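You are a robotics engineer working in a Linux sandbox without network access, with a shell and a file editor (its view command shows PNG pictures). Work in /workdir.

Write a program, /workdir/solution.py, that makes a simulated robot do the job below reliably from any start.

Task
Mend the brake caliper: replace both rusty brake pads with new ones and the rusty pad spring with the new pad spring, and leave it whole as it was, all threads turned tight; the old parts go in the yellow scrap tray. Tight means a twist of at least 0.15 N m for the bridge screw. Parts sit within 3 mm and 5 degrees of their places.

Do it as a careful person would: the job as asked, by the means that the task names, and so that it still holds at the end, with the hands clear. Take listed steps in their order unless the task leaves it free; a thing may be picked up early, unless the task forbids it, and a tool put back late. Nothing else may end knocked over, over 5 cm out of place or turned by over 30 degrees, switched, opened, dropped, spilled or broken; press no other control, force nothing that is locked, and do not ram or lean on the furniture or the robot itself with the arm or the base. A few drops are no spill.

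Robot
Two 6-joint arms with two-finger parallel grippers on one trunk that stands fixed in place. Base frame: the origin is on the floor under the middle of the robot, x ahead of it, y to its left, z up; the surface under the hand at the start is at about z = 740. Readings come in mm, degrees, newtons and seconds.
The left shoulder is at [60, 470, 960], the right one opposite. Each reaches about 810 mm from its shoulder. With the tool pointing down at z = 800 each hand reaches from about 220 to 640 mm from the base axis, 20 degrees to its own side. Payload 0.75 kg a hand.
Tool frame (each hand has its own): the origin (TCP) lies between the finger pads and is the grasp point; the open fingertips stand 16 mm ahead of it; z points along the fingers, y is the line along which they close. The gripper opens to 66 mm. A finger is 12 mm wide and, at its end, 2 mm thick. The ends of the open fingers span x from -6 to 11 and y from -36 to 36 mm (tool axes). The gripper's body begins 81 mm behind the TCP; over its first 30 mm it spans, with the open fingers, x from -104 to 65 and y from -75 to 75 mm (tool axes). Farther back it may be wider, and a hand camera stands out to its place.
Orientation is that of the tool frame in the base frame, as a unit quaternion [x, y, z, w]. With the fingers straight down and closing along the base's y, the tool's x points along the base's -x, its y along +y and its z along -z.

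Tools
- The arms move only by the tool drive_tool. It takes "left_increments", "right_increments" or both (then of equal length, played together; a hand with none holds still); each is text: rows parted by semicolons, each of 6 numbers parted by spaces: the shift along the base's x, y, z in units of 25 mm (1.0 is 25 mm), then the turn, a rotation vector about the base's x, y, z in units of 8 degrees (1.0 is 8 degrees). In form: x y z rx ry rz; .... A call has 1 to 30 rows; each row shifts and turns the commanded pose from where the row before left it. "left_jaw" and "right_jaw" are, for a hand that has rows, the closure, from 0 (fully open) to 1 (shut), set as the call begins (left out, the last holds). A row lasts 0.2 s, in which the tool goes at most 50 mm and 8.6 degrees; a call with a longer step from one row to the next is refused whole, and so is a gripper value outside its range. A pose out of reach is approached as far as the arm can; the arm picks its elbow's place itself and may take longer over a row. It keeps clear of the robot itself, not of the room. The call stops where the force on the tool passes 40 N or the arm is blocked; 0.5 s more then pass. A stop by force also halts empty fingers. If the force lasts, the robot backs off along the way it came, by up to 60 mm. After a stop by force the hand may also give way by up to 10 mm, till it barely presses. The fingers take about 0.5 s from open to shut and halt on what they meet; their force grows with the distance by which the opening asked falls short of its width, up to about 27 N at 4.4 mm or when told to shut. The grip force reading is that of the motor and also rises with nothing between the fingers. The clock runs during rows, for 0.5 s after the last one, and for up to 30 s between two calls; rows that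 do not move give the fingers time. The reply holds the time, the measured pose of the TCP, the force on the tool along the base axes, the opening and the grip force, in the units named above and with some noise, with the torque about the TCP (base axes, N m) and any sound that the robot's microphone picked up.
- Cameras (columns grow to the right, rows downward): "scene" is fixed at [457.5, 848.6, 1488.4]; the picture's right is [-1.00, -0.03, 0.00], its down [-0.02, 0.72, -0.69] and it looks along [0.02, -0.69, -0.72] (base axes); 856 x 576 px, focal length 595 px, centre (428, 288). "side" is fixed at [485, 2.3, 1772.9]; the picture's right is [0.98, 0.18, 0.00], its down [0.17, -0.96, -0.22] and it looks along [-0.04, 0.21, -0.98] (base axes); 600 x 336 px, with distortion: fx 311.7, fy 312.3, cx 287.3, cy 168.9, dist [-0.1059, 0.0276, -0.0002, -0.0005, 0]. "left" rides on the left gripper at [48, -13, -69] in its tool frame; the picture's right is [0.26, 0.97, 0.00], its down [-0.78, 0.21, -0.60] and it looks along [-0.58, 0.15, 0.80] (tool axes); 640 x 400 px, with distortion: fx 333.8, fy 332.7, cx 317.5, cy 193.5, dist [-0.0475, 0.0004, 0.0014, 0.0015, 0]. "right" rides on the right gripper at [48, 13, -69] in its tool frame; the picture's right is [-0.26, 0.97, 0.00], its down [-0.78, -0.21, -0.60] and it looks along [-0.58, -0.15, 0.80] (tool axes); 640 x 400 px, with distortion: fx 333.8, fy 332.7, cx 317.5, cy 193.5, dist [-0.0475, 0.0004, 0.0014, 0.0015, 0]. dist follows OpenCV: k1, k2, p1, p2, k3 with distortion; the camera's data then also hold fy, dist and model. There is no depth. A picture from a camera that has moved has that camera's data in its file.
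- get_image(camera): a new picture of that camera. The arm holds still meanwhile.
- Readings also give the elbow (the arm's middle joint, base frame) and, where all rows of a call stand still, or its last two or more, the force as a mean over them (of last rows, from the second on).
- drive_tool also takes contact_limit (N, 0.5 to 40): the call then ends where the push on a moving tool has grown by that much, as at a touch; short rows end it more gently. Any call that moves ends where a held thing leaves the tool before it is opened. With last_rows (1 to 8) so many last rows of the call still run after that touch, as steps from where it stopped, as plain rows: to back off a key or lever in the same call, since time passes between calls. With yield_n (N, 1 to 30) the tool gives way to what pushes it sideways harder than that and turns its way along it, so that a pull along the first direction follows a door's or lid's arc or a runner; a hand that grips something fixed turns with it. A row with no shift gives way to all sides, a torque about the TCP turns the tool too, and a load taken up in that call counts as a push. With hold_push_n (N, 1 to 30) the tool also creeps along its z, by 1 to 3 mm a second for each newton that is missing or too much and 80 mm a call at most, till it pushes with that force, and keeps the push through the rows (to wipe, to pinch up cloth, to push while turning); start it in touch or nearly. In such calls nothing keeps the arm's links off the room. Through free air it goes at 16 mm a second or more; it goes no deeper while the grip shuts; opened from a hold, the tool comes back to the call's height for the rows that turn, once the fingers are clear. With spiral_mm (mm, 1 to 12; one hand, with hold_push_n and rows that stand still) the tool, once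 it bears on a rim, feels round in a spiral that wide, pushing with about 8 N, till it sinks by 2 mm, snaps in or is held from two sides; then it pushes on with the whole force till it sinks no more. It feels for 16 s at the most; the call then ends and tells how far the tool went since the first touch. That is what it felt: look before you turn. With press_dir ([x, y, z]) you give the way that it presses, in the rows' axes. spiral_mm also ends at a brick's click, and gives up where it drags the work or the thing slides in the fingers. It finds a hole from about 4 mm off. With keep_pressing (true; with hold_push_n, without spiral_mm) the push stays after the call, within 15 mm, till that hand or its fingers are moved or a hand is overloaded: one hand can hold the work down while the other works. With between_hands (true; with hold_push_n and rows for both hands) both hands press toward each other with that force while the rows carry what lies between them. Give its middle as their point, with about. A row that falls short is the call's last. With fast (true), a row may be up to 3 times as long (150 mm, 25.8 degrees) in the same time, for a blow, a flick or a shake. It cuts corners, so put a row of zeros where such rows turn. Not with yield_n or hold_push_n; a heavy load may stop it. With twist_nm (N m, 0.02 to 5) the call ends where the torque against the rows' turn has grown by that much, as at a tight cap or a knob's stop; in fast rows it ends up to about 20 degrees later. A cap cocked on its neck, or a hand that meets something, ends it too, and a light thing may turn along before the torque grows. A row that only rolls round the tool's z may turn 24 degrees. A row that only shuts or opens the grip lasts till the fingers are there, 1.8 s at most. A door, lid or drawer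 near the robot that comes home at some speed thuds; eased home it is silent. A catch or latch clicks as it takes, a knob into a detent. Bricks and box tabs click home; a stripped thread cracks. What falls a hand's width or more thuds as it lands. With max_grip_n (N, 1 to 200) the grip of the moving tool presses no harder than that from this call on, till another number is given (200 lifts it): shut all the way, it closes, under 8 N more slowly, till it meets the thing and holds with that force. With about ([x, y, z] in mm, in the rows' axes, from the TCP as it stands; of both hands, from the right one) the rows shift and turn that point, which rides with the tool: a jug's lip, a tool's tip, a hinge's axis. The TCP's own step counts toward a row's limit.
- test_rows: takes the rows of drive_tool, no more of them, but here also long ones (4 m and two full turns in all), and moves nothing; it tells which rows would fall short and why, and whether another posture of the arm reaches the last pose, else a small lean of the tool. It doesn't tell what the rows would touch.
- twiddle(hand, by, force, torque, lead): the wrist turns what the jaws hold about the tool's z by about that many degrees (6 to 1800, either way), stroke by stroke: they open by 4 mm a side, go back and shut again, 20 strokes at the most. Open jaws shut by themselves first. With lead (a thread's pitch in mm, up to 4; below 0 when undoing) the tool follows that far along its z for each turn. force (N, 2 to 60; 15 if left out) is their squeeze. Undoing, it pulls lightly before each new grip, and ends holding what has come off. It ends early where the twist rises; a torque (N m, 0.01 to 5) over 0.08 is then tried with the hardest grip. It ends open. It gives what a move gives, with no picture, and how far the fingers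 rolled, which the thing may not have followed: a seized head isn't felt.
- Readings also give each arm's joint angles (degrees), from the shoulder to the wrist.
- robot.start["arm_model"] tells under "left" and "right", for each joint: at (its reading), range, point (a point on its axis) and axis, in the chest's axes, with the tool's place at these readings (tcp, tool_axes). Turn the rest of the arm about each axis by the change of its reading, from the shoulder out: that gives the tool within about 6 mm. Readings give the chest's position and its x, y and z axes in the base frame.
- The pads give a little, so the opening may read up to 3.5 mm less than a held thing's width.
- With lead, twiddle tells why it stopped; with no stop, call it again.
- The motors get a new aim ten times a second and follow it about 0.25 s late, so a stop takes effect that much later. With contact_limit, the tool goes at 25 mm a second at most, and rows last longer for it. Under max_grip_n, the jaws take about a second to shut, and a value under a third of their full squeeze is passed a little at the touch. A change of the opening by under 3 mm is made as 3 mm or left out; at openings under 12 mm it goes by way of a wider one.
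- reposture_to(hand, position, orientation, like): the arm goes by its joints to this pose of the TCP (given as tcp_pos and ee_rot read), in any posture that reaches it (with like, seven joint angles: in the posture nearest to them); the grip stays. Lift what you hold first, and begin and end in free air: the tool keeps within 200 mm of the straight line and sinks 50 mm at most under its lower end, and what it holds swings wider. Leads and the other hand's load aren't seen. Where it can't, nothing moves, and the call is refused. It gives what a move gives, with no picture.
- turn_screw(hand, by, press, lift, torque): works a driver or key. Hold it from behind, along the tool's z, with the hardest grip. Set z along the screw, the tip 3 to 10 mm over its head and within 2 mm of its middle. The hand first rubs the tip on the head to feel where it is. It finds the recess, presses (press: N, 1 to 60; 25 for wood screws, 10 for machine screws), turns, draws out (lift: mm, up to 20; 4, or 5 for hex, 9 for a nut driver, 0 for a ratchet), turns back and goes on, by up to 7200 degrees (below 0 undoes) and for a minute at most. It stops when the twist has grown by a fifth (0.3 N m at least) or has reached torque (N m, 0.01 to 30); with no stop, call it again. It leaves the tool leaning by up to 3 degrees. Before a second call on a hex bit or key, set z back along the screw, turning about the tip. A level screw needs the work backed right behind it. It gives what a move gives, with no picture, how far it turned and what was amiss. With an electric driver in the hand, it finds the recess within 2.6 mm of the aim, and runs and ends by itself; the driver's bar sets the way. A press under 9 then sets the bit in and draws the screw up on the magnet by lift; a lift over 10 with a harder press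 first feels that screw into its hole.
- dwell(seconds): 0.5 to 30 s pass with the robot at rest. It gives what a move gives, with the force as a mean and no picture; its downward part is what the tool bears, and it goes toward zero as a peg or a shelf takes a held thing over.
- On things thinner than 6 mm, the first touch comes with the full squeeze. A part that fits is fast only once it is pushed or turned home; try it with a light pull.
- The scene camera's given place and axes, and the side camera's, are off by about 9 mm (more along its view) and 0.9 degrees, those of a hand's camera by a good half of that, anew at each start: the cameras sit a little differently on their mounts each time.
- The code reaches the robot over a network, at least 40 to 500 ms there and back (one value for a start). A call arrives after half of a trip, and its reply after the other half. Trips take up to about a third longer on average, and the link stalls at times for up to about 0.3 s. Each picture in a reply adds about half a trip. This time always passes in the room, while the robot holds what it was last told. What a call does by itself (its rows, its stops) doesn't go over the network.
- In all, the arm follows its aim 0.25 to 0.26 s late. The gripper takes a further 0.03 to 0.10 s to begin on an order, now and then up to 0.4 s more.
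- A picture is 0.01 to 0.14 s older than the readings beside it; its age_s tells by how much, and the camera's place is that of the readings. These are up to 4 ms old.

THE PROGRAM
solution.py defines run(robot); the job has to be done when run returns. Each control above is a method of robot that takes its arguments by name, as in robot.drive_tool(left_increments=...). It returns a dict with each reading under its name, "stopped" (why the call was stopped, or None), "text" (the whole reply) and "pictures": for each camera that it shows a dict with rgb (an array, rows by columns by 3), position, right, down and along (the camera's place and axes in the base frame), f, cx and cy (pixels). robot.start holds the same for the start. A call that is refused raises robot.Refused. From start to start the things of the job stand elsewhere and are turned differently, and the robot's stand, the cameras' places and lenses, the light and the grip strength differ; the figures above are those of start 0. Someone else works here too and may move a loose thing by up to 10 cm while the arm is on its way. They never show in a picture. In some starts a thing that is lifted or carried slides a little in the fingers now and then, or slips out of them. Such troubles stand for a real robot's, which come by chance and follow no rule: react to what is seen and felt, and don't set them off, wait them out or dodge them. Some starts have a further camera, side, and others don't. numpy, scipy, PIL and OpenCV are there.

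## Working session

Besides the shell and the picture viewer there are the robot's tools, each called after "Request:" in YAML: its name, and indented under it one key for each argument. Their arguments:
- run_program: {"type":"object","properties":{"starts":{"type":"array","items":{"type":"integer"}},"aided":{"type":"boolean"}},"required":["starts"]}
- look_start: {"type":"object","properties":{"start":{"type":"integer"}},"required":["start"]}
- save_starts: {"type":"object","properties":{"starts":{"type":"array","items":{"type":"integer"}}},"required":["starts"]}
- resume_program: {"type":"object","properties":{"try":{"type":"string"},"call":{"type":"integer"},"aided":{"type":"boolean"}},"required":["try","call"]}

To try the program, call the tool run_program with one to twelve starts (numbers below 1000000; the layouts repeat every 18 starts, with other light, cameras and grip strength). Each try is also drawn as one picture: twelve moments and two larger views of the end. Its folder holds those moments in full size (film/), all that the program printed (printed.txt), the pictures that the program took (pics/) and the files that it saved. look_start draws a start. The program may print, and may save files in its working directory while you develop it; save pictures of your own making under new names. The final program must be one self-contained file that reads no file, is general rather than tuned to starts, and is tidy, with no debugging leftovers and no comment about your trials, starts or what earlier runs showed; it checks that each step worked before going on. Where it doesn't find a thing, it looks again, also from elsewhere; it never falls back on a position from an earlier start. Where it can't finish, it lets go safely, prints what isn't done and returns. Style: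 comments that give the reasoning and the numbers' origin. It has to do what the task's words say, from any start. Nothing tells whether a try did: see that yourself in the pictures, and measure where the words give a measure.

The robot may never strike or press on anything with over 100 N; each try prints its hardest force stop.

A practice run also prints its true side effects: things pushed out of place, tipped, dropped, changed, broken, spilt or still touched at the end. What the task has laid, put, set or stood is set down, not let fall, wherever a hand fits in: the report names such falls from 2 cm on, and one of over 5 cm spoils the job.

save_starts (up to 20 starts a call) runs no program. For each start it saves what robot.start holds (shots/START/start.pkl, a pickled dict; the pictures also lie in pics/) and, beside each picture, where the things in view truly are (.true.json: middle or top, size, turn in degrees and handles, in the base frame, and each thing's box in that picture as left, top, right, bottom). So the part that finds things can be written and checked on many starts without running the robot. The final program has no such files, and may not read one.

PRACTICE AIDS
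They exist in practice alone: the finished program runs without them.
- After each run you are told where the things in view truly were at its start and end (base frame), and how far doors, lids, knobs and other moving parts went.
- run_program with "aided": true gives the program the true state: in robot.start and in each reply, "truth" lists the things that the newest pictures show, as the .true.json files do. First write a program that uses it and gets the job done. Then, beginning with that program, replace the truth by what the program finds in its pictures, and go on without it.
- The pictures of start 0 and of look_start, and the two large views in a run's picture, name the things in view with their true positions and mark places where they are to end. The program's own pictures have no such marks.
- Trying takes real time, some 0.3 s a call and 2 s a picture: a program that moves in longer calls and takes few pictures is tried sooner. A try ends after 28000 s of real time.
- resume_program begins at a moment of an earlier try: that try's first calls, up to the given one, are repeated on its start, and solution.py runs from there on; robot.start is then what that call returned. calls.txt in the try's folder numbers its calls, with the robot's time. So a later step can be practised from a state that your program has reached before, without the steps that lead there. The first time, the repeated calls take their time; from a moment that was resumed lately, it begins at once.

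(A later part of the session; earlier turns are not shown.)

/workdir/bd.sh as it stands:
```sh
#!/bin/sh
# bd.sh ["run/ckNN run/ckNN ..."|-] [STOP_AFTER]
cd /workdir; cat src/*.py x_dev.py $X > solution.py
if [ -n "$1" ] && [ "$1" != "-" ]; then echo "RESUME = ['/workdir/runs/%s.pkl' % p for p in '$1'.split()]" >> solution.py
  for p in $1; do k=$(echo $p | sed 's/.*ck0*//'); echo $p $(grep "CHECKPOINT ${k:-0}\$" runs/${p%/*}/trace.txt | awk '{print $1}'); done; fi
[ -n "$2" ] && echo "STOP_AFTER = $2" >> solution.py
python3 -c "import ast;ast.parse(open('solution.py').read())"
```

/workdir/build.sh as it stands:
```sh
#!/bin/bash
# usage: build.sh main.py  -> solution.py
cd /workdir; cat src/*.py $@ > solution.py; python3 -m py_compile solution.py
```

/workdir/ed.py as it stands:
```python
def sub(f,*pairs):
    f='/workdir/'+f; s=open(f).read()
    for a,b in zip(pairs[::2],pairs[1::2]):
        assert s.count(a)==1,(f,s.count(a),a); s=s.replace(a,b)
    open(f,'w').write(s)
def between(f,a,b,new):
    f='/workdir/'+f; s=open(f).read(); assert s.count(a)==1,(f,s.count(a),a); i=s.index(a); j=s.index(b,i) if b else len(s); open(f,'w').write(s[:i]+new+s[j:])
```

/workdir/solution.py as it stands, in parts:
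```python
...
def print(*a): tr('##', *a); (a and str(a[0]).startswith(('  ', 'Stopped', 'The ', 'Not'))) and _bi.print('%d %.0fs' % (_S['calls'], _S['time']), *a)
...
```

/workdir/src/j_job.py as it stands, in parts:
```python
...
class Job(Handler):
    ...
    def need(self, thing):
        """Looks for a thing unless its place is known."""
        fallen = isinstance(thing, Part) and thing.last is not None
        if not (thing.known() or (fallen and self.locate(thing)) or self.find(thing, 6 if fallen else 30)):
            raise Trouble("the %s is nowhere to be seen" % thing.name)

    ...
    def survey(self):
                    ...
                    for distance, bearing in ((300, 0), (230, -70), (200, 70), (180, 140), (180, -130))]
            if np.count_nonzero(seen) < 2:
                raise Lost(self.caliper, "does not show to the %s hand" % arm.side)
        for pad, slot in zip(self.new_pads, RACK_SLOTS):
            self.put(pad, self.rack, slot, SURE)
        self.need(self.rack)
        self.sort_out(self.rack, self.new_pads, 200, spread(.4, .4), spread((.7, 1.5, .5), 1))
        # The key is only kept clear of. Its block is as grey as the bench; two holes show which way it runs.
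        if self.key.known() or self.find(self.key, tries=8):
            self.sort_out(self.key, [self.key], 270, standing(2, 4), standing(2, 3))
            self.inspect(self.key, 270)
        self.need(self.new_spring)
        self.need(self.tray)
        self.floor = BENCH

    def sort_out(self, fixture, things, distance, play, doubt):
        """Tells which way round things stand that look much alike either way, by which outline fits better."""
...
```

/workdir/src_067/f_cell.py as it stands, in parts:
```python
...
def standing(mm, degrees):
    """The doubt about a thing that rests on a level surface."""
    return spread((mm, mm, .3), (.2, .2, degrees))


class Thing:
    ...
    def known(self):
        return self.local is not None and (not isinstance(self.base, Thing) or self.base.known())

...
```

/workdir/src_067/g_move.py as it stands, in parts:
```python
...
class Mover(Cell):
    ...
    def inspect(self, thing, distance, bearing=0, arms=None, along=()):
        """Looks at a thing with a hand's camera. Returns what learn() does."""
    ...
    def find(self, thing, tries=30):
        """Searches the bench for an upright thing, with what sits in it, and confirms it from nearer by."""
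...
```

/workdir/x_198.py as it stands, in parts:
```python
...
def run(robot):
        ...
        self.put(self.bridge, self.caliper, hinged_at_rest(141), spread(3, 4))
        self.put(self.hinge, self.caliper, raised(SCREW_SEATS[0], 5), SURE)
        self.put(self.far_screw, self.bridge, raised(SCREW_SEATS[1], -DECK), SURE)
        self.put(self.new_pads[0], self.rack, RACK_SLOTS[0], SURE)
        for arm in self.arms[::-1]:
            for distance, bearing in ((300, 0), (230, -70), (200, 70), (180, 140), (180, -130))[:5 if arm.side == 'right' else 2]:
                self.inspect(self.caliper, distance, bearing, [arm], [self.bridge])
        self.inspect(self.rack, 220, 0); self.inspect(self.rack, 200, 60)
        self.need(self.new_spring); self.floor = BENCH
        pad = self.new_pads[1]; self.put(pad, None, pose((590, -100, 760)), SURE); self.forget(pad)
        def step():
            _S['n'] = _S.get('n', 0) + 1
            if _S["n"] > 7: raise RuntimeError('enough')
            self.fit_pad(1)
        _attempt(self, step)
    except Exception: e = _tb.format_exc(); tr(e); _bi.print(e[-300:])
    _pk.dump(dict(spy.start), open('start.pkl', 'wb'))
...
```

```bash
cd /workdir && awk '$1>=66 && $1<=140' runs/075_start198/trace.txt | cut -c1-190 | grep -v "learn#.*caliper" | head -60; python3 - <<'E'
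from ed import sub
sub('x_198.py',"        self.need(self.new_spring); self.floor","""        if self.key.known() or self.find(self.key, tries=8):
            self.sort_out(self.key, [self.key], 270, standing(2, 4), standing(2, 3)); self.inspect(self.key, 270)
        self.need(self.new_spring); self.floor""")
E
X=x_198.py ./bd.sh -
```

```text
  67  1285   settle True 1 [-1.1 -0.1  0.   0.1 -0.1 -0.1]
  68  1285   learn#25 p19 r new pad ok 116/1.00 d 0.3/0.1 at [ 130.2 -244.9    6.1] yaw -123 tilt 90 ERR [-1.8 -1.9 -0.9] yaw 55 tilt 90
  69  1287   settle True 0 [ 0.5 -0.3  0.6 -0.2  0.1 -0. ]
  71  1289   shut 27.6 force 27
  76  1297   settle True 2 [ 0.6  0.3  2.6  0.1 -0.2  0.1]
  77  1297   learn#26 p22 r new pad ok 109/0.99 d 0.2/0.6 at [ 130.3 -245.4   68.7] yaw -146 tilt 90 ERR [-1.7 -2.4 -0.3] yaw 32 tilt 90
  77  1297 aside right rel [ 0.8 -0.   0.6] tip [-4.7 -0.1 26.3] w 27.5 to [ 395.  -150.   746.8] up [-1.  0.  0.] lean 40
  77  1297 set_down None [ 395.  -150.   746.8] 120
  81  1322 REPLY drive_tool stopped in row 12 (right hand): the held thing left the tool; the commanded pose is now the measured one | stopped in row 12 (right hand): the held thing left the
  82  1322 ##   the new pad slipped out of the fingers; trying again
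  82  1322 whereabouts new pad [ 399.3 -152.5  822.8]
  88  1336   learn#28 p23 r rack NO 92/0.72 d 0.0/0.0 
  88  1336   learn#29 p23 r scrap tray NO 0/0.00 d 0.0/0.0 at [ 15.2 279.1  20.2] yaw -1 tilt 0 ERR [ 5.2 -0.9  0.2] yaw -3 tilt 0
  91  1343   learn#31 p24 r rack NO 81/0.62 d 0.0/0.0 
  91  1343   learn#32 p24 r scrap tray NO 0/0.00 d 0.0/0.0 at [ 15.2 279.1  20.2] yaw -1 tilt 0 ERR [ 5.2 -0.9  0.2] yaw -3 tilt 0
  96  1354   learn#34 p25 r rack ok 90/0.98 d 0.4/0.1 
  96  1354   learn#35 p25 r scrap tray NO 22/0.96 d 0.0/0.0 at [ 15.  279.1  20.3] yaw -0 tilt 0 ERR [ 5.  -0.9  0.3] yaw -2 tilt 0
  99  1362   learn#37 p26 r rack NO 76/0.75 d 0.0/0.0 
  99  1362   learn#38 p26 r scrap tray NO 27/1.00 d 0.0/0.0 at [ 15.  279.2  20.3] yaw -0 tilt 0 ERR [ 5.  -0.8  0.3] yaw -2 tilt 0
 103  1371   learn#40 p27 r rack ok 55/0.98 d 1.2/0.2 
 103  1371   learn#41 p27 r scrap tray NO 0/0.00 d 0.0/0.0 at [ 14.9 279.2  20.3] yaw -0 tilt 0 ERR [ 4.9 -0.8  0.3] yaw -2 tilt 0
 108  1382   learn#43 p28 r rack ok 107/0.95 d 1.1/0.2 
 108  1382   learn#44 p28 r scrap tray NO 0/0.00 d 0.0/0.0 at [ 14.9 279.2  20.2] yaw -0 tilt 0 ERR [ 4.9 -0.8  0.2] yaw -2 tilt 0
 108  1382  wit#2 [ 307.9 -283.3  745.7] up [-1. -0. -0.]
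 110  1388   learn#45 p29 r new pad ok 126/0.95 d 1.8/1.2 at [-168.7 -431.9    6.9] yaw -8 tilt 90 ERR [-1.7  0.1 -0.1] yaw -58 tilt 90
 112  1389   learn#46 p30 r new pad ok 128/0.95 d 0.2/0.2 at [-168.8 -431.7    6.8] yaw -6 tilt 91 ERR [-1.8  0.3 -0.2] yaw -56 tilt 90
 112  1389 located True None [-1.  0. -0.] at [-168.8 -431.7    6.8] yaw -6 tilt 91 ERR [-1.8  0.3 -0.2] yaw -56 tilt 90
 112  1389 aside right rel [0.9 0.  0.3] tip [-3.2  0.  24.5] w 27.5 to [ 395.  -150.   746.8] up [-1.  0.  0.] lean 20
 112  1389 pick new pad right w 27.5 x2.2 lean 19 [ 41.  38. 107.  -7.  52.  -5.] at [-168.8 -431.7    6.8] yaw -6 tilt 91 ERR [-1.8  0.3 -0.2] yaw -56 tilt 90
 115  1398   learn#47 p31 r new pad ok 161/0.99 d 1.6/0.4 at [-168.3 -432.3    6.9] yaw -18 tilt 90 ERR [-1.3 -0.3 -0.1] yaw -68 tilt 90
 118  1400   learn#48 p32 r new pad ok 107/0.99 d 0.3/0.4 at [-168.4 -432.4    6.9] yaw -28 tilt 90 ERR [-1.4 -0.4 -0.1] yaw -78 tilt 90
 119  1402   settle True 0 [-0.4 -0.2 -0.4  0.1  0.2  0.1]
 120  1402   learn#49 p33 r new pad ok 109/0.99 d 0.2/0.5 at [-168.2 -432.2    6.9] yaw -26 tilt 90 ERR [-1.2 -0.2 -0.1] yaw -76 tilt 90
 121  1404   settle True 0 [-0.   0.7 -0.  -0.2 -0.1  0.4]
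 123  1406   shut 27.6 force 26
 126  1411   settle True 0 [-0.7 -0.7 -1.  -0.1 -0.1  0.2]
 127  1411   learn#50 p36 r new pad ok 76/0.96 d 1.3/1.5 at [-166.9 -432.    72.6] yaw 76 tilt 91 ERR [-0.9  0.  -0.4] yaw 25 tilt 90
 127  1411 aside right rel [0.9 0.  0.4] tip [-3.6  0.1 24.5] w 27.5 to [ 395.  -150.   746.8] up [-1.  0.  0.] lean 21
 127  1411 set_down None [ 395.  -150.   746.8] -100
 129  1419   learn#51 p37 r new pad ok 71/0.91 d 0.1/0.1 at [ -78.3 -299.2   77.1] yaw -89 tilt 90 ERR [-0.3 -0.2 -0.9] yaw 12 tilt 88
 132  1425 REPLY drive_tool stopped in row 3 (right hand): the force on the tool passed its limit at 40 N (the readings are from after the stop); the commanded pose is now the measured one |
 133  1426   settle False 2 [ -1.8 -10.8 -24.8  -2.1   0.   -4.3]
 134  1428 ##   the new pad met something above its place; trying again
 135  1428   learn#52 p38 r new pad ok 70/0.91 d 0.1/0.2 at [ -80.1 -293.1   66.4] yaw 134 tilt 91 ERR [-0.1 -0.1 -0.6] yaw 51 tilt 89
 135  1428 aside right rel [0.9 0.  0.4] tip [-3.7  0.1 24.5] w 27.5 to [ 420.  -250.   746.8] up [-1.  0.  0.] lean 21
 135  1428 set_down None [ 420.  -250.   746.8] -80
 137  1434   learn#53 p39 r new pad ok 70/0.90 d 0.0/0.1 at [ -53.1 -401.2   79.5] yaw 94 tilt 90 ERR [-1.1 -0.2 -1.5] yaw -5 tilt 89
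 140  1440   settle True 2 [ 0.2  0.6  1.   0.5 -0.2  0.7]
```

Request:
resume_program:
  try: "072_start198"
  call: 517
  aided: true

```text
start 198: the program ran to its end; ended at 1672 s after 274 calls; force stops 0; side effects: none; picture: runs/076_start198/film.png
truly, at the start (base frame, mm): new brake pad middle [498.0, -110.0, 776.0], turned -90.0 degrees; new brake pad middle [552.0, -110.0, 776.0], turned -90.0 degrees; new pad spring middle [417.0, -27.0, 746.0], turned 41.0 degrees; pad bridge middle [475.0, 150.0, 844.0], turned -90.0 degrees; bridge screw middle [475.0, 206.0, 843.0], turned -90.0 degrees; bridge screw middle [475.0, 94.0, 843.0], turned -90.0 degrees; rusty brake pad middle [456.0, 150.0, 816.0], turned -90.0 degrees; rusty brake pad middle [494.0, 150.0, 816.0], turned 90.0 degrees; rusty pad spring middle [475.0, 150.0, 836.0], turned -90.0 degrees; scrap top [485.0, 430.0, 744.0], turned -88.0 degrees; green t-handle hex key middle [320.0, -164.0, 800.0], turned -180.0 degrees; yellow scrap tray middle [485.0, 430.0, 760.0], turned -88.0 degrees
truly, at the end (base frame, mm): new brake pad middle [498.0, -110.0, 776.0], turned -90.0 degrees; new brake pad middle [457.0, 149.0, 816.0], turned -90.0 degrees; new pad spring middle [417.0, -27.0, 746.0], turned 41.0 degrees; pad bridge middle [511.0, 249.0, 838.0], turned 51.0 degrees; bridge screw middle [475.0, 206.0, 849.0], turned -26.0 degrees; bridge screw middle [545.0, 293.0, 830.0], turned -130.0 degrees; rusty brake pad middle [536.0, 396.0, 776.0], turned -88.0 degrees; rusty brake pad middle [469.0, 465.0, 776.0], turned 172.0 degrees; rusty pad spring middle [454.0, 390.0, 750.0], turned -108.0 degrees; scrap top [485.0, 430.0, 744.0], turned -88.0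 degrees; green t-handle hex key middle [320.0, -164.0, 800.0], turned -180.0 degrees; yellow scrap tray middle [485.0, 430.0, 760.0], turned -88.0 degrees; caliper leaflet middle [774.0, 314.0, 873.0], turned -104.0 degrees
grasp right 27.5 39.5 5.0 0 tips [-5.4  0.  26.4] z [0.8 0.  0.6] q [ 41.  76.  36. -39.  40.  62.]
  before shut: tips in pad [-4.9 -0.6 26. ] z [ 0.8 -0.   0.6] y [-0.  1.  0.] tipz 751.6 pad [604.  -93.4 746.7] [-1. -0. -0.] [([607.0, -93.0, 747.0], -88.0, 90)] F [-16.3, -14.3, 5.6]
  shut 27.6 p28 [([607.0, -94.0, 747.0], -88.0, 90)]
grasp right 27.5 39.5 1.0 0 tips [-0.8  0.  20.8] z [ 0.8  0.  -0.6] q [ 42.  64.  64. -44.  68. -55.]
112 1379s   the new pad is not where it was; trying again
grasp right 27.5 39.5 1.0 0 tips [ 0.3  0.  24. ] z [1. 0. 0.] q [33. 52. 77.  0. 50. 92.]
  before shut: tips in pad [-0.4 -0.4 24. ] z [ 1. -0.  0.] y [-0. -1.  0.] tipz 747.6 pad [ 464.8 -232.6  746.5] [-1.  0.  0.] [([468.0, -232.0, 747.0], 30.0, 90)] F [1.4, 1.6, 4.1]
  shut 27.6 p42 [([468.0, -232.0, 747.0], 31.0, 90)]
grasp right 27.5 39.5 1.0 0 tips [-0.8  0.  20.8] z [ 0.8  0.  -0.6] q [ 14.  44. 111.  97.  27.  43.]
  before shut: tips in pad [-0.8  0.2 19.8] z [ 0.8  0.  -0.6] y [-0.  1.  0.] tipz 747.6 pad [ 470.9 -248.7  746.8] [-1.  0.  0.] [([475.0, -249.0, 747.0], 149.0, 90)] F [-6.9, -2.0, 7.5]
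  shut 27.6 p49 [([475.0, -248.0, 747.0], 149.0, 90)]
grasp right 4.5 14.5 0.0 0 tips [-4.7  0.  22.8] z [ 0.  -0.1 -1. ] q [32. 45. 79. -4. 51. 24.]
  before shut: tips in pad [-5.8  0.9 22.8] z [ 0.  -0.1 -1. ] y [ 1. -0.  0.] tipz 794.7 pad [ 473.5 -224.   771.9] [0. 0. 1.] [([476.0, -223.0, 772.0], 10.0, 0)] F [12.8, 7.9, -5.1]
  shut 4.7 p56 [([476.0, -224.0, 772.0], 10.0, 1)]
grasp left 4.5 14.5 0.0 0 tips [-4.7  0.  22.5] z [ 0.  0. -1.] q [-61.  55.  60.   3.  63. -73.]
  before shut: tips in pad [-4.3  0.5 22.7] z [ 0.  0. -1.] y [1. 0. 0.] tipz 794.7 pad [321.1  27.3 772. ] [-0.  0.  1.] [([324.0, 28.0, 772.0], 9.0, 0)] F [-6.7, 12.9, 1.3]
  shut 4.7 p63 [([324.0, 28.0, 772.0], 10.0, 0)]
```

```bash
cd /workdir && ./build.sh && awk 'length>120' solution.py | wc -l && diff solution_067.py solution.py; cp solution.py solution_077.py
```

```text
0
1472c1472,1474
<     """The grips that come from above; square ones also turned about the vertical and slanted to one side."""
---
>     """The grips that come from above; square ones also turned about the vertical and slanted to one side.
> 
>     A slanted one is offered raised, for its lower fingertip's sake, and as it is, for the upper one's."""
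1478,1480c1480,1482
<                          up * .4 * grip.opening * np.radians(abs(slant))),
<                  grip.width, grip.opening + abs(skew) / 5, grip.extra + 1 + abs(skew) / 10 + abs(slant) / 4)
<             for skew in (0, -20, 20) for slant in (0, -12, 12)]
---
>                          up * rise * grip.opening * np.radians(abs(slant))),
>                  grip.width, grip.opening + abs(skew) / 5, grip.extra + 1.4 - rise + abs(skew) / 10 + abs(slant) / 4)
>             for skew in (0, -20, 20) for slant, rise in ((0, .4), (-12, .4), (12, .4), (-12, 0), (12, 0))]
1522a1525,1530
>     def bites(self, grip):
>         """Whether the middle of each finger gets 3 mm past the part's edge, which allows for the arm's scatter."""
>         x, y, z = (carry(inv(grip.pose), self.surface) - TIP).T
>         y = y[(abs(x) < 2.5) & (abs(z + 12) < 9)]
>         return min(y.max(initial=0), -y.min(initial=0)) > .3 * grip.width
> 
1704c1712
<         varied = [] if grips else askew([*part.grips, *part.makeshifts], part.place()[2, :3])
---
>         varied = [] if grips else [*filter(part.bites, askew([*part.grips, *part.makeshifts], part.place()[2, :3]))]
2056c2064
<         for attempt in range(40):
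---
>         for attempt in range(50):
2064c2072
<                 if tightness > TIGHT + .1 or len(strokes) == 16:
---
>                 if tightness > TIGHT + .1 or len(strokes) == 22:
2077a2086
>     # A hand that has to lean far over the body finds room only at the tab's very end.
2078a2088
>                   *all_round([(-4.65, 0, 27)], EY, 27.5, 12, 3),
```

Request:
run_program:
  starts: [208,209,210,211,212,213,214,215,216,217,218,219]

```text
start 208: the program ran to its end; ended at 4826 s after 2201 calls; force stops 0; side effects: none; picture: runs/077_start208/film.png
truly, at the start (base frame, mm): new brake pad middle [498.0, -210.0, 776.0], turned -90.0 degrees; new brake pad middle [552.0, -210.0, 776.0], turned -90.0 degrees; new pad spring middle [374.0, -112.0, 746.0], turned -60.0 degrees; pad bridge middle [475.0, 50.0, 844.0], turned -90.0 degrees; bridge screw middle [475.0, 106.0, 843.0], turned -90.0 degrees; bridge screw middle [475.0, -6.0, 843.0], turned -90.0 degrees; rusty brake pad middle [456.0, 50.0, 816.0], turned -90.0 degrees; rusty brake pad middle [494.0, 50.0, 816.0], turned 90.0 degrees; rusty pad spring middle [475.0, 50.0, 836.0], turned -90.0 degrees; scrap top [485.0, 330.0, 744.0], turned -88.0 degrees; green t-handle hex key middle [320.0, -264.0, 800.0], turned -180.0 degrees; yellow scrap tray middle [485.0, 330.0, 760.0], turned -88.0 degrees; caliper leaflet middle [755.0, 187.0, 873.0], turned -110.0 degrees
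truly, at the end (base frame, mm): new brake pad middle [457.0, 49.0, 816.0], turned -90.0 degrees; new brake pad middle [494.0, 49.0, 816.0], turned 90.0 degrees; new pad spring middle [474.0, 51.0, 836.0], turned 90.0 degrees; pad bridge middle [475.0, 50.0, 844.0], turned -90.0 degrees; bridge screw middle [475.0, 106.0, 843.0], turned -111.0 degrees; bridge screw middle [475.0, -6.0, 843.0], turned -157.0 degrees; rusty brake pad middle [536.0, 296.0, 776.0], turned -87.0 degrees; rusty brake pad middle [515.0, 387.0, 776.0], turned -48.0 degrees; rusty pad spring middle [458.0, 345.0, 750.0], turned -108.0 degrees; scrap top [485.0, 330.0, 744.0], turned -88.0 degrees; green t-handle hex key middle [320.0, -264.0, 800.0], turned -180.0 degrees; yellow scrap tray middle [485.0, 330.0, 760.0], turned -88.0 degrees
find the parts
undo the far screw
loosen the hinge screw
swing the bridge aside
scrap the rusty spring
scrap the first rusty pad
scrap the second rusty pad
fit the first new pad
fit the second new pad
fit the new spring
  the new spring is not where it was; trying again
swing the bridge back
drop the far screw into its hole
tighten the far screw
  the far screw is at about 0.21 N m
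tighten the hinge screw
  the hinge screw is at about 0.26 N m
The caliper is mended.

start 209: the program ran to its end; ended at 5049 s after 2234 calls; force stops 0; side effects: none; picture: runs/077_start209/film.png
truly, at the start (base frame, mm): new brake pad middle [498.0, -310.0, 776.0], turned -90.0 degrees; new brake pad middle [552.0, -310.0, 776.0], turned -90.0 degrees; new pad spring middle [348.0, -5.0, 746.0], turned 63.0 degrees; pad bridge middle [475.0, -50.0, 844.0], turned -90.0 degrees; bridge screw middle [475.0, 6.0, 843.0], turned -90.0 degrees; bridge screw middle [475.0, -106.0, 843.0], turned -90.0 degrees; rusty brake pad middle [456.0, -50.0, 816.0], turned -90.0 degrees; rusty brake pad middle [494.0, -50.0, 816.0], turned 90.0 degrees; rusty pad spring middle [475.0, -50.0, 836.0], turned -90.0 degrees; scrap top [485.0, 230.0, 744.0], turned -88.0 degrees; green t-handle hex key middle [320.0, -364.0, 800.0], turned -180.0 degrees; yellow scrap tray middle [485.0, 230.0, 760.0], turned -88.0 degrees; caliper leaflet middle [736.0, -68.0, 873.0], turned -94.0 degrees
truly, at the end (base frame, mm): new brake pad middle [494.0, -49.0, 816.0], turned 90.0 degrees; new brake pad middle [456.0, -49.0, 816.0], turned -90.0 degrees; new pad spring middle [477.0, -48.0, 836.0], turned 90.0 degrees; pad bridge middle [475.0, -50.0, 844.0], turned -90.0 degrees; bridge screw middle [475.0, 6.0, 843.0], turned -46.0 degrees; bridge screw middle [475.0, -106.0, 843.0], turned -110.0 degrees; rusty brake pad middle [503.0, 248.0, 776.0], turned 72.0 degrees; rusty brake pad middle [535.0, 213.0, 776.0], turned 92.0 degrees; rusty pad spring middle [453.0, 264.0, 750.0], turned 72.0 degrees; scrap top [485.0, 230.0, 744.0], turned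 -88.0 degrees; green t-handle hex key middle [320.0, -364.0, 800.0], turned -180.0 degrees; yellow scrap tray middle [485.0, 230.0, 760.0], turned -88.0 degrees
find the parts
undo the far screw
loosen the hinge screw
swing the bridge aside
scrap the rusty spring
scrap the first rusty pad
scrap the second rusty pad
fit the first new pad
fit the second new pad
fit the new spring
swing the bridge back
drop the far screw into its hole
tighten the far screw
  the far screw is at about 0.26 N m
tighten the hinge screw
  the hinge screw is at about 0.22 N m
The caliper is mended.

start 210: the program ran to its end; ended at 2618 s after 1257 calls; force stops 0; side effects: none; picture: runs/077_start210/film.png
truly, at the start (base frame, mm): new brake pad middle [498.0, -310.0, 776.0], turned -90.0 degrees; new brake pad middle [552.0, -310.0, 776.0], turned -90.0 degrees; new pad spring middle [390.0, -192.0, 746.0], turned 111.0 degrees; pad bridge middle [475.0, -50.0, 844.0], turned -90.0 degrees; bridge screw middle [475.0, 6.0, 843.0], turned -90.0 degrees; bridge screw middle [475.0, -106.0, 843.0], turned -90.0 degrees; rusty brake pad middle [457.0, -50.0, 816.0], turned -90.0 degrees; rusty brake pad middle [494.0, -50.0, 816.0], turned 90.0 degrees; rusty pad spring middle [475.0, -50.0, 836.0], turned -90.0 degrees; scrap top [485.0, 230.0, 744.0], turned -88.0 degrees; green t-handle hex key middle [320.0, -364.0, 800.0], turned -180.0 degrees; yellow scrap tray middle [485.0, 230.0, 760.0], turned -88.0 degrees
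truly, at the end (base frame, mm): new brake pad middle [494.0, -49.0, 816.0], turned 90.0 degrees; new brake pad middle [457.0, -49.0, 816.0], turned -90.0 degrees; new pad spring middle [477.0, -48.0, 836.0], turned 90.0 degrees; pad bridge middle [475.0, -50.0, 844.0], turned -90.0 degrees; bridge screw middle [475.0, 6.0, 843.0], turned 114.0 degrees; bridge screw middle [475.0, -106.0, 843.0], turned -112.0 degrees; rusty brake pad middle [503.0, 266.0, 776.0], turned 72.0 degrees; rusty brake pad middle [535.0, 232.0, 776.0], turned 92.0 degrees; rusty pad spring middle [455.0, 263.0, 750.0], turned 72.0 degrees; scrap top [485.0, 230.0, 744.0], turned -88.0 degrees; green t-handle hex key middle [320.0, -364.0, 800.0], turned -180.0 degrees; yellow scrap tray middle [485.0, 230.0, 760.0], turned -88.0 degrees
find the parts
undo the far screw
loosen the hinge screw
swing the bridge aside
scrap the rusty spring
scrap the first rusty pad
scrap the second rusty pad
fit the first new pad
fit the second new pad
fit the new spring
swing the bridge back
drop the far screw into its hole
tighten the far screw
  the far screw is at about 0.26 N m
tighten the hinge screw
  the hinge screw is at about 0.30 N m
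The caliper is mended.

start 211: the program ran to its end; ended at 3591 s after 1784 calls; force stops 0; side effects: none; picture: runs/077_start211/film.png
truly, at the start (base frame, mm): new brake pad middle [498.0, -310.0, 776.0], turned -90.0 degrees; new brake pad middle [552.0, -310.0, 776.0], turned -90.0 degrees; new pad spring middle [368.0, -47.0, 746.0], turned -74.0 degrees; pad bridge middle [475.0, -50.0, 844.0], turned -90.0 degrees; bridge screw middle [475.0, 6.0, 843.0], turned -90.0 degrees; bridge screw middle [475.0, -106.0, 843.0], turned -90.0 degrees; rusty brake pad middle [457.0, -50.0, 816.0], turned -90.0 degrees; rusty brake pad middle [494.0, -50.0, 816.0], turned 90.0 degrees; rusty pad spring middle [475.0, -50.0, 836.0], turned -90.0 degrees; scrap top [485.0, 230.0, 744.0], turned -88.0 degrees; green t-handle hex key middle [320.0, -364.0, 800.0], turned -180.0 degrees; yellow scrap tray middle [485.0, 230.0, 760.0], turned -88.0 degrees
truly, at the end (base frame, mm): new brake pad middle [494.0, -49.0, 816.0], turned 90.0 degrees; new brake pad middle [457.0, -49.0, 816.0], turned -90.0 degrees; new pad spring middle [474.0, -49.0, 836.0], turned -90.0 degrees; pad bridge middle [475.0, -50.0, 844.0], turned -90.0 degrees; bridge screw middle [475.0, 6.0, 843.0], turned -29.0 degrees; bridge screw middle [475.0, -106.0, 843.0], turned -112.0 degrees; rusty brake pad middle [503.0, 249.0, 776.0], turned 72.0 degrees; rusty brake pad middle [534.0, 214.0, 776.0], turned 92.0 degrees; rusty pad spring middle [455.0, 264.0, 750.0], turned 72.0 degrees; scrap top [485.0, 230.0, 744.0], turned -88.0 degrees; green t-handle hex key middle [320.0, -364.0, 800.0], turned -180.0 degrees; yellow scrap tray middle [485.0, 230.0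, 760.0], turned -88.0 degrees
find the parts
undo the far screw
loosen the hinge screw
swing the bridge aside
scrap the rusty spring
scrap the first rusty pad
scrap the second rusty pad
fit the first new pad
fit the second new pad
fit the new spring
swing the bridge back
drop the far screw into its hole
tighten the far screw
  the far screw is at about 0.25 N m
tighten the hinge screw
  the hinge screw is at about 0.25 N m
The caliper is mended.

start 212: the program ran to its end; ended at 2839 s after 1421 calls; force stops 0; side effects: none; picture: runs/077_start212/film.png
truly, at the start (base frame, mm): new brake pad middle [548.0, -360.0, 776.0], turned -90.0 degrees; new brake pad middle [602.0, -360.0, 776.0], turned -90.0 degrees; new pad spring middle [347.0, -152.0, 746.0], turned -110.0 degrees; pad bridge middle [525.0, -100.0, 844.0], turned -90.0 degrees; bridge screw middle [525.0, -44.0, 843.0], turned -90.0 degrees; bridge screw middle [525.0, -156.0, 843.0], turned -90.0 degrees; rusty brake pad middle [506.0, -100.0, 816.0], turned -90.0 degrees; rusty brake pad middle [544.0, -100.0, 816.0], turned 90.0 degrees; rusty pad spring middle [525.0, -100.0, 836.0], turned -90.0 degrees; scrap top [535.0, 180.0, 744.0], turned -88.0 degrees; green t-handle hex key middle [370.0, -414.0, 800.0], turned -180.0 degrees; yellow scrap tray middle [535.0, 180.0, 760.0], turned -88.0 degrees
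truly, at the end (base frame, mm): new brake pad middle [543.0, -100.0, 816.0], turned 90.0 degrees; new brake pad middle [507.0, -99.0, 816.0], turned -90.0 degrees; new pad spring middle [526.0, -99.0, 836.0], turned -90.0 degrees; pad bridge middle [525.0, -100.0, 844.0], turned -90.0 degrees; bridge screw middle [525.0, -44.0, 843.0], turned -55.0 degrees; bridge screw middle [525.0, -156.0, 843.0], turned -113.0 degrees; rusty brake pad middle [552.0, 215.0, 776.0], turned -108.0 degrees; rusty brake pad middle [507.0, 124.0, 776.0], turned 132.0 degrees; rusty pad spring middle [506.0, 213.0, 750.0], turned 72.0 degrees; scrap top [535.0, 180.0, 744.0], turned -88.0 degrees; green t-handle hex key middle [370.0, -414.0, 800.0], turned -180.0 degrees
find the parts
undo the far screw
loosen the hinge screw
swing the bridge aside
scrap the rusty spring
scrap the first rusty pad
scrap the second rusty pad
fit the first new pad
fit the second new pad
fit the new spring
swing the bridge back
drop the far screw into its hole
tighten the far screw
  the far screw is at about 0.26 N m
tighten the hinge screw
  the hinge screw is at about 0.25 N m
The caliper is mended.

start 213: the program ran to its end; ended at 2519 s after 1316 calls; force stops 0; side effects: none; picture: runs/077_start213/film.png
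truly, at the start (base frame, mm): new brake pad middle [548.0, -160.0, 776.0], turned -90.0 degrees; new brake pad middle [602.0, -160.0, 776.0], turned -90.0 degrees; new pad spring middle [456.0, -286.0, 746.0], turned 57.0 degrees; pad bridge middle [525.0, 100.0, 844.0], turned -90.0 degrees; bridge screw middle [525.0, 156.0, 843.0], turned -90.0 degrees; bridge screw middle [525.0, 44.0, 843.0], turned -90.0 degrees; rusty brake pad middle [506.0, 100.0, 816.0], turned -90.0 degrees; rusty brake pad middle [544.0, 100.0, 816.0], turned 90.0 degrees; rusty pad spring middle [525.0, 100.0, 836.0], turned -90.0 degrees; scrap top [535.0, 380.0, 744.0], turned -88.0 degrees; green t-handle hex key middle [370.0, -214.0, 800.0], turned -180.0 degrees; yellow scrap tray middle [535.0, 380.0, 760.0], turned -88.0 degrees
truly, at the end (base frame, mm): new brake pad middle [507.0, 100.0, 816.0], turned -90.0 degrees; new brake pad middle [544.0, 99.0, 816.0], turned 90.0 degrees; new pad spring middle [527.0, 99.0, 836.0], turned -90.0 degrees; pad bridge middle [525.0, 100.0, 844.0], turned -90.0 degrees; bridge screw middle [525.0, 156.0, 843.0], turned -111.0 degrees; bridge screw middle [525.0, 44.0, 843.0], turned 80.0 degrees; rusty brake pad middle [584.0, 418.0, 776.0], turned 92.0 degrees; rusty brake pad middle [502.0, 432.0, 776.0], turned 52.0 degrees; rusty pad spring middle [506.0, 340.0, 750.0], turned -108.0 degrees; scrap top [535.0, 380.0, 744.0], turned -88.0 degrees; green t-handle hex key middle [370.0, -214.0, 800.0], turned -180.0 degrees; yellow scrap tray middle [535.0, 380.0, 760.0], turned -88.0 degrees
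find the parts
undo the far screw
loosen the hinge screw
swing the bridge aside
scrap the rusty spring
scrap the first rusty pad
scrap the second rusty pad
fit the first new pad
fit the second new pad
fit the new spring
swing the bridge back
drop the far screw into its hole
tighten the far screw
  the far screw is at about 0.26 N m
tighten the hinge screw
  the hinge screw is at about 0.26 N m
The caliper is mended.

start 214: the program ran to its end; ended at 4152 s after 2052 calls; force stops 0; side effects: none; picture: runs/077_start214/film.png
truly, at the start (base frame, mm): new brake pad middle [498.0, -310.0, 776.0], turned -90.0 degrees; new brake pad middle [552.0, -310.0, 776.0], turned -90.0 degrees; new pad spring middle [605.0, -332.0, 746.0], turned -88.0 degrees; pad bridge middle [475.0, -50.0, 844.0], turned -90.0 degrees; bridge screw middle [475.0, 6.0, 843.0], turned -90.0 degrees; bridge screw middle [475.0, -106.0, 843.0], turned -90.0 degrees; rusty brake pad middle [456.0, -50.0, 816.0], turned -90.0 degrees; rusty brake pad middle [494.0, -50.0, 816.0], turned 90.0 degrees; rusty pad spring middle [475.0, -50.0, 836.0], turned -90.0 degrees; scrap top [485.0, 230.0, 744.0], turned -88.0 degrees; yellow scrap tray middle [485.0, 230.0, 760.0], turned -88.0 degrees; green t-handle hex key middle [320.0, -364.0, 800.0], turned -180.0 degrees
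truly, at the end (base frame, mm): new brake pad middle [494.0, -49.0, 816.0], turned 90.0 degrees; new brake pad middle [457.0, -49.0, 816.0], turned -90.0 degrees; new pad spring middle [475.0, -50.0, 836.0], turned -90.0 degrees; pad bridge middle [475.0, -50.0, 844.0], turned -90.0 degrees; bridge screw middle [475.0, 6.0, 843.0], turned 169.0 degrees; bridge screw middle [475.0, -106.0, 843.0], turned -112.0 degrees; rusty brake pad middle [501.0, 266.0, 776.0], turned 72.0 degrees; rusty brake pad middle [536.0, 230.0, 776.0], turned 92.0 degrees; rusty pad spring middle [454.0, 262.0, 750.0], turned 72.0 degrees; scrap top [486.0, 230.0, 744.0], turned -88.0 degrees; green t-handle hex key middle [320.0, -364.0, 800.0], turned -180.0 degrees; yellow scrap tray middle [486.0, 230.0, 760.0], turned -88.0 degrees
find the parts
undo the far screw
loosen the hinge screw
swing the bridge aside
scrap the rusty spring
  the rusty spring slipped out of the fingers; trying again
  the rusty spring slipped out of the fingers; trying again
scrap the first rusty pad
scrap the second rusty pad
fit the first new pad
fit the second new pad
fit the new spring
swing the bridge back
drop the far screw into its hole
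tighten the far screw
  the far screw is at about 0.22 N m
tighten the hinge screw
  the hinge screw is at about 0.26 N m
The caliper is mended.

start 215: the program ran to its end; ended at 2786 s after 1401 calls; force stops 0; side effects: none; picture: runs/077_start215/film.png
truly, at the start (base frame, mm): new brake pad middle [498.0, -210.0, 776.0], turned -90.0 degrees; new brake pad middle [552.0, -210.0, 776.0], turned -90.0 degrees; new pad spring middle [707.0, -196.0, 746.0], turned 125.0 degrees; pad bridge middle [475.0, 50.0, 844.0], turned -90.0 degrees; bridge screw middle [475.0, 106.0, 843.0], turned -90.0 degrees; bridge screw middle [475.0, -6.0, 843.0], turned -90.0 degrees; rusty brake pad middle [456.0, 50.0, 816.0], turned -90.0 degrees; rusty brake pad middle [494.0, 50.0, 816.0], turned 90.0 degrees; rusty pad spring middle [475.0, 50.0, 836.0], turned -90.0 degrees; scrap top [485.0, 330.0, 744.0], turned -88.0 degrees; green t-handle hex key middle [320.0, -264.0, 800.0], turned -180.0 degrees; yellow scrap tray middle [485.0, 330.0, 760.0], turned -88.0 degrees; caliper leaflet middle [727.0, 132.0, 873.0], turned -86.0 degrees
truly, at the end (base frame, mm): new brake pad middle [494.0, 49.0, 816.0], turned 90.0 degrees; new brake pad middle [457.0, 49.0, 816.0], turned -90.0 degrees; new pad spring middle [476.0, 49.0, 836.0], turned 90.0 degrees; pad bridge middle [475.0, 50.0, 844.0], turned -90.0 degrees; bridge screw middle [475.0, 106.0, 843.0], turned -114.0 degrees; bridge screw middle [475.0, -6.0, 843.0], turned -110.0 degrees; rusty brake pad middle [535.0, 295.0, 776.0], turned -87.0 degrees; rusty brake pad middle [516.0, 385.0, 776.0], turned -48.0 degrees; rusty pad spring middle [458.0, 290.0, 750.0], turned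 -108.0 degrees; scrap top [485.0, 330.0, 744.0], turned -88.0 degrees; green t-handle hex key middle [320.0, -264.0, 800.0], turned -180.0 degrees; yellow scrap tray middle [485.0, 330.0, 760.0], turned -88.0 degrees
find the parts
undo the far screw
loosen the hinge screw
swing the bridge aside
scrap the rusty spring
scrap the first rusty pad
scrap the second rusty pad
  the rusty pad slipped out of the fingers; trying again
fit the first new pad
fit the second new pad
fit the new spring
swing the bridge back
drop the far screw into its hole
tighten the far screw
  the far screw is at about 0.27 N m
tighten the hinge screw
  the hinge screw is at about 0.30 N m
The caliper is mended.

start 216: the program ran to its end; ended at 2202 s after 1047 calls; force stops 0; side effects: none; picture: runs/077_start216/film.png
truly, at the start (base frame, mm): new brake pad middle [498.0, -110.0, 776.0], turned -90.0 degrees; new brake pad middle [552.0, -110.0, 776.0], turned -90.0 degrees; new pad spring middle [417.0, -27.0, 746.0], turned 41.0 degrees; pad bridge middle [475.0, 150.0, 844.0], turned -90.0 degrees; bridge screw middle [475.0, 206.0, 843.0], turned -90.0 degrees; bridge screw middle [475.0, 94.0, 843.0], turned -90.0 degrees; rusty brake pad middle [456.0, 150.0, 816.0], turned -90.0 degrees; rusty brake pad middle [494.0, 150.0, 816.0], turned 90.0 degrees; rusty pad spring middle [475.0, 150.0, 836.0], turned -90.0 degrees; scrap top [485.0, 430.0, 744.0], turned -88.0 degrees; green t-handle hex key middle [320.0, -164.0, 800.0], turned -180.0 degrees; yellow scrap tray middle [485.0, 430.0, 760.0], turned -88.0 degrees
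truly, at the end (base frame, mm): new brake pad middle [494.0, 149.0, 816.0], turned 90.0 degrees; new brake pad middle [456.0, 151.0, 816.0], turned -90.0 degrees; new pad spring middle [475.0, 150.0, 836.0], turned 90.0 degrees; pad bridge middle [475.0, 150.0, 844.0], turned -90.0 degrees; bridge screw middle [475.0, 206.0, 843.0], turned -114.0 degrees; bridge screw middle [475.0, 94.0, 843.0], turned -70.0 degrees; rusty brake pad middle [536.0, 396.0, 776.0], turned -88.0 degrees; rusty brake pad middle [469.0, 465.0, 776.0], turned 172.0 degrees; rusty pad spring middle [454.0, 392.0, 750.0], turned -108.0 degrees; scrap top [485.0, 430.0, 744.0], turned -88.0 degrees; green t-handle hex key middle [320.0, -164.0, 800.0], turned -180.0 degrees; yellow scrap tray middle [485.0, 430.0, 760.0], turned -88.0 degrees
find the parts
undo the far screw
loosen the hinge screw
swing the bridge aside
scrap the rusty spring
scrap the first rusty pad
scrap the second rusty pad
fit the first new pad
fit the second new pad
fit the new spring
swing the bridge back
drop the far screw into its hole
tighten the far screw
  the far screw is at about 0.27 N m
tighten the hinge screw
  the hinge screw is at about 0.30 N m
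The caliper is mended.

start 217: the program ran to its end; ended at 2568 s after 1250 calls; force stops 0; side effects: none; picture: runs/077_start217/film.png
truly, at the start (base frame, mm): new brake pad middle [498.0, -410.0, 776.0], turned -90.0 degrees; new brake pad middle [552.0, -410.0, 776.0], turned -90.0 degrees; new pad spring middle [593.0, -133.0, 746.0], turned -68.0 degrees; pad bridge middle [475.0, -150.0, 844.0], turned -90.0 degrees; bridge screw middle [475.0, -94.0, 843.0], turned -90.0 degrees; bridge screw middle [475.0, -206.0, 843.0], turned -90.0 degrees; rusty brake pad middle [457.0, -150.0, 816.0], turned -90.0 degrees; rusty brake pad middle [494.0, -150.0, 816.0], turned 90.0 degrees; rusty pad spring middle [475.0, -150.0, 836.0], turned -90.0 degrees; scrap top [485.0, 130.0, 744.0], turned -88.0 degrees; yellow scrap tray middle [485.0, 130.0, 760.0], turned -88.0 degrees; green t-handle hex key middle [320.0, -464.0, 800.0], turned -180.0 degrees
truly, at the end (base frame, mm): new brake pad middle [457.0, -149.0, 816.0], turned -90.0 degrees; new brake pad middle [493.0, -150.0, 816.0], turned 90.0 degrees; new pad spring middle [476.0, -149.0, 836.0], turned -90.0 degrees; pad bridge middle [475.0, -149.0, 844.0], turned -90.0 degrees; bridge screw middle [475.0, -94.0, 843.0], turned -11.0 degrees; bridge screw middle [475.0, -206.0, 843.0], turned -108.0 degrees; rusty brake pad middle [471.0, 74.0, 776.0], turned -28.0 degrees; rusty brake pad middle [516.0, 167.0, 776.0], turned -88.0 degrees; rusty pad spring middle [452.0, 165.0, 750.0], turned 72.0 degrees; scrap top [485.0, 130.0, 744.0], turned -88.0 degrees; green t-handle hex key middle [320.0, -464.0, 800.0], turned -180.0 degrees
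find the parts
undo the far screw
loosen the hinge screw
swing the bridge aside
scrap the rusty spring
scrap the first rusty pad
scrap the second rusty pad
fit the first new pad
fit the second new pad
fit the new spring
  the new spring was not between the fingers; trying again
  the new spring was not between the fingers; trying again
swing the bridge back
drop the far screw into its hole
tighten the far screw
  the far screw is at about 0.25 N m
tighten the hinge screw
  the hinge screw is at about 0.26 N m
The caliper is mended.

start 218: the program ran to its end; ended at 12263 s after 6370 calls; force stops 0; side effects: none; picture: runs/077_start218/film.png
truly, at the start (base frame, mm): new brake pad middle [498.0, -210.0, 776.0], turned -90.0 degrees; new brake pad middle [552.0, -210.0, 776.0], turned -90.0 degrees; new pad spring middle [699.0, -262.0, 746.0], turned -103.0 degrees; pad bridge middle [475.0, 50.0, 844.0], turned -90.0 degrees; bridge screw middle [475.0, 106.0, 843.0], turned -90.0 degrees; bridge screw middle [475.0, -6.0, 843.0], turned -90.0 degrees; rusty brake pad middle [456.0, 50.0, 816.0], turned -90.0 degrees; rusty brake pad middle [494.0, 50.0, 816.0], turned 90.0 degrees; rusty pad spring middle [475.0, 50.0, 836.0], turned -90.0 degrees; scrap top [485.0, 330.0, 744.0], turned -88.0 degrees; green t-handle hex key middle [320.0, -264.0, 800.0], turned -180.0 degrees; yellow scrap tray middle [485.0, 330.0, 760.0], turned -88.0 degrees
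truly, at the end (base frame, mm): new brake pad middle [493.0, 49.0, 816.0], turned 90.0 degrees; new brake pad middle [456.0, 50.0, 816.0], turned -90.0 degrees; new pad spring middle [476.0, 49.0, 836.0], turned 90.0 degrees; pad bridge middle [475.0, 50.0, 844.0], turned -90.0 degrees; bridge screw middle [475.0, 106.0, 843.0], turned -107.0 degrees; bridge screw middle [475.0, -6.0, 843.0], turned 93.0 degrees; rusty brake pad middle [439.0, 293.0, 776.0], turned -87.0 degrees; rusty brake pad middle [469.0, 347.0, 776.0], turned -69.0 degrees; rusty pad spring middle [522.0, 367.0, 750.0], turned -88.0 degrees; scrap top [485.0, 330.0, 744.0], turned -88.0 degrees; green t-handle hex key middle [320.0, -264.0, 800.0], turned -180.0 degrees; yellow scrap tray middle [485.0, 330.0, 760.0], turned -88.0 degrees
find the parts
undo the far screw
loosen the hinge screw
swing the bridge aside
scrap the rusty spring
scrap the first rusty pad
scrap the second rusty pad
fit the first new pad
  the left arm cannot reach [457.  41. 916.]; trying again
  the left arm cannot reach [458.  41. 917.]; trying again
fit the second new pad
fit the new spring
swing the bridge back
drop the far screw into its hole
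tighten the far screw
  the far screw does not go down its thread; trying again
  the far screw does not go down its thread; trying again
  the far screw does not go down its thread; trying again
  the far screw is at about 0.19 N m
tighten the hinge screw
  the hinge screw is at about 0.27 N m
The caliper is mended.

start 219: the program ran to its end; ended at 5172 s after 2654 calls; force stops 0; side effects: none; picture: runs/077_start219/film.png
truly, at the start (base frame, mm): new brake pad middle [498.0, -210.0, 776.0], turned -90.0 degrees; new brake pad middle [552.0, -210.0, 776.0], turned -90.0 degrees; new pad spring middle [322.0, 9.0, 746.0], turned 88.0 degrees; pad bridge middle [475.0, 50.0, 844.0], turned -90.0 degrees; bridge screw middle [475.0, 106.0, 843.0], turned -90.0 degrees; bridge screw middle [475.0, -6.0, 843.0], turned -90.0 degrees; rusty brake pad middle [456.0, 50.0, 816.0], turned -90.0 degrees; rusty brake pad middle [494.0, 50.0, 816.0], turned 90.0 degrees; rusty pad spring middle [475.0, 50.0, 836.0], turned -90.0 degrees; scrap top [485.0, 330.0, 744.0], turned -88.0 degrees; green t-handle hex key middle [320.0, -264.0, 800.0], turned -180.0 degrees; yellow scrap tray middle [485.0, 330.0, 760.0], turned -88.0 degrees; caliper leaflet middle [719.0, 161.0, 873.0], turned -95.0 degrees
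truly, at the end (base frame, mm): new brake pad middle [494.0, 49.0, 816.0], turned 90.0 degrees; new brake pad middle [457.0, 49.0, 816.0], turned -90.0 degrees; new pad spring middle [475.0, 51.0, 836.0], turned -90.0 degrees; pad bridge middle [475.0, 50.0, 844.0], turned -90.0 degrees; bridge screw middle [475.0, 106.0, 843.0], turned -112.0 degrees; rusty brake pad middle [536.0, 314.0, 776.0], turned 92.0 degrees; rusty brake pad middle [469.0, 383.0, 776.0], turned -28.0 degrees; rusty pad spring middle [458.0, 309.0, 750.0], turned -108.0 degrees; scrap top [485.0, 330.0, 744.0], turned -88.0 degrees; green t-handle hex key middle [320.0, -264.0, 800.0], turned -180.0 degrees; yellow scrap tray middle [485.0, 330.0, 760.0], turned -88.0 degrees
find the parts
undo the far screw
loosen the hinge screw
swing the bridge aside
scrap the rusty spring
scrap the first rusty pad
scrap the second rusty pad
fit the first new pad
fit the second new pad
fit the new spring
swing the bridge back
drop the far screw into its hole
tighten the far screw
  the far screw is at about 0.21 N m
tighten the hinge screw
  the hinge screw is at about 0.20 N m
The caliper is mended.
```

```bash
cd /workdir && cmp solution.py runs/077_start219/solution.py && echo identical; python3 - <<'E'
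import cv2,numpy as np,glob,os
def pics(s): return sorted([(int(os.path.basename(f).split('_')[0]),f) for f in glob.glob(f'runs/077_start{s}/pics/*.png')])
for s in (218,219): print(s,[(n,os.path.basename(f).split('_')[1][0]) for n,f in pics(s)][-40:])
def c(s,n,f):
    a=cv2.resize(cv2.imread(f),(640,400)); cv2.putText(a,f'{s} {n}',(5,22),0,.7,(0,255,255),2); return a
out=[]
for s in (218,219):
    P=pics(s); r=[p for p in P if 'right' in p[1]][-1]; l=[p for p in P if 'left' in p[1] and p[0]>r[0]][:1] or [P[-1]]
    out.append(np.hstack([c(s,*r),c(s,*l[0])]))
cv2.imwrite('v/far2.png',np.vstack(out))
E
```

```text
identical
218 [(4904, 'r'), (4923, 'r'), (4994, 'r'), (5001, 'r'), (5004, 'r'), (5008, 'r'), (5017, 'r'), (5046, 'r'), (5068, 'r'), (5102, 'r'), (5126, 'r'), (5154, 'r'), (5210, 'r'), (5360, 'r'), (5383, 'r'), (5410, 'r'), (5441, 'r'), (5460, 'r'), (5517, 'r'), (5543, 'r'), (5571, 'r'), (5620, 'r'), (5672, 'r'), (5688, 'r'), (5824, 'r'), (5871, 'r'), (5930, 'r'), (5984, 'r'), (6007, 'r'), (6062, 'r'), (6173, 'r'), (6222, 'r'), (6244, 'r'), (6309, 'l'), (6312, 'l'), (6316, 'l'), (6328, 'l'), (6338, 'l'), (6348, 'l'), (6360, 'l')]
219 [(836, 'l'), (844, 'r'), (847, 'r'), (857, 'r'), (865, 'r'), (871, 'r'), (876, 'r'), (880, 'r'), (883, 'r'), (886, 'r'), (903, 'r'), (929, 'r'), (949, 'r'), (973, 'r'), (999, 'r'), (1023, 'r'), (1067, 'r'), (1121, 'r'), (1152, 'r'), (1238, 'r'), (1295, 'r'), (1375, 'r'), (1429, 'r'), (1460, 'r'), (1515, 'r'), (1536, 'r'), (1621, 'r'), (1740, 'r'), (1791, 'r'), (2022, 'l'), (2025, 'l'), (2031, 'l'), (2041, 'l'), (2053, 'l'), (2063, 'l'), (2079, 'l'), (2120, 'l'), (2144, 'l'), (2160, 'l'), (2165, 'l')]
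```

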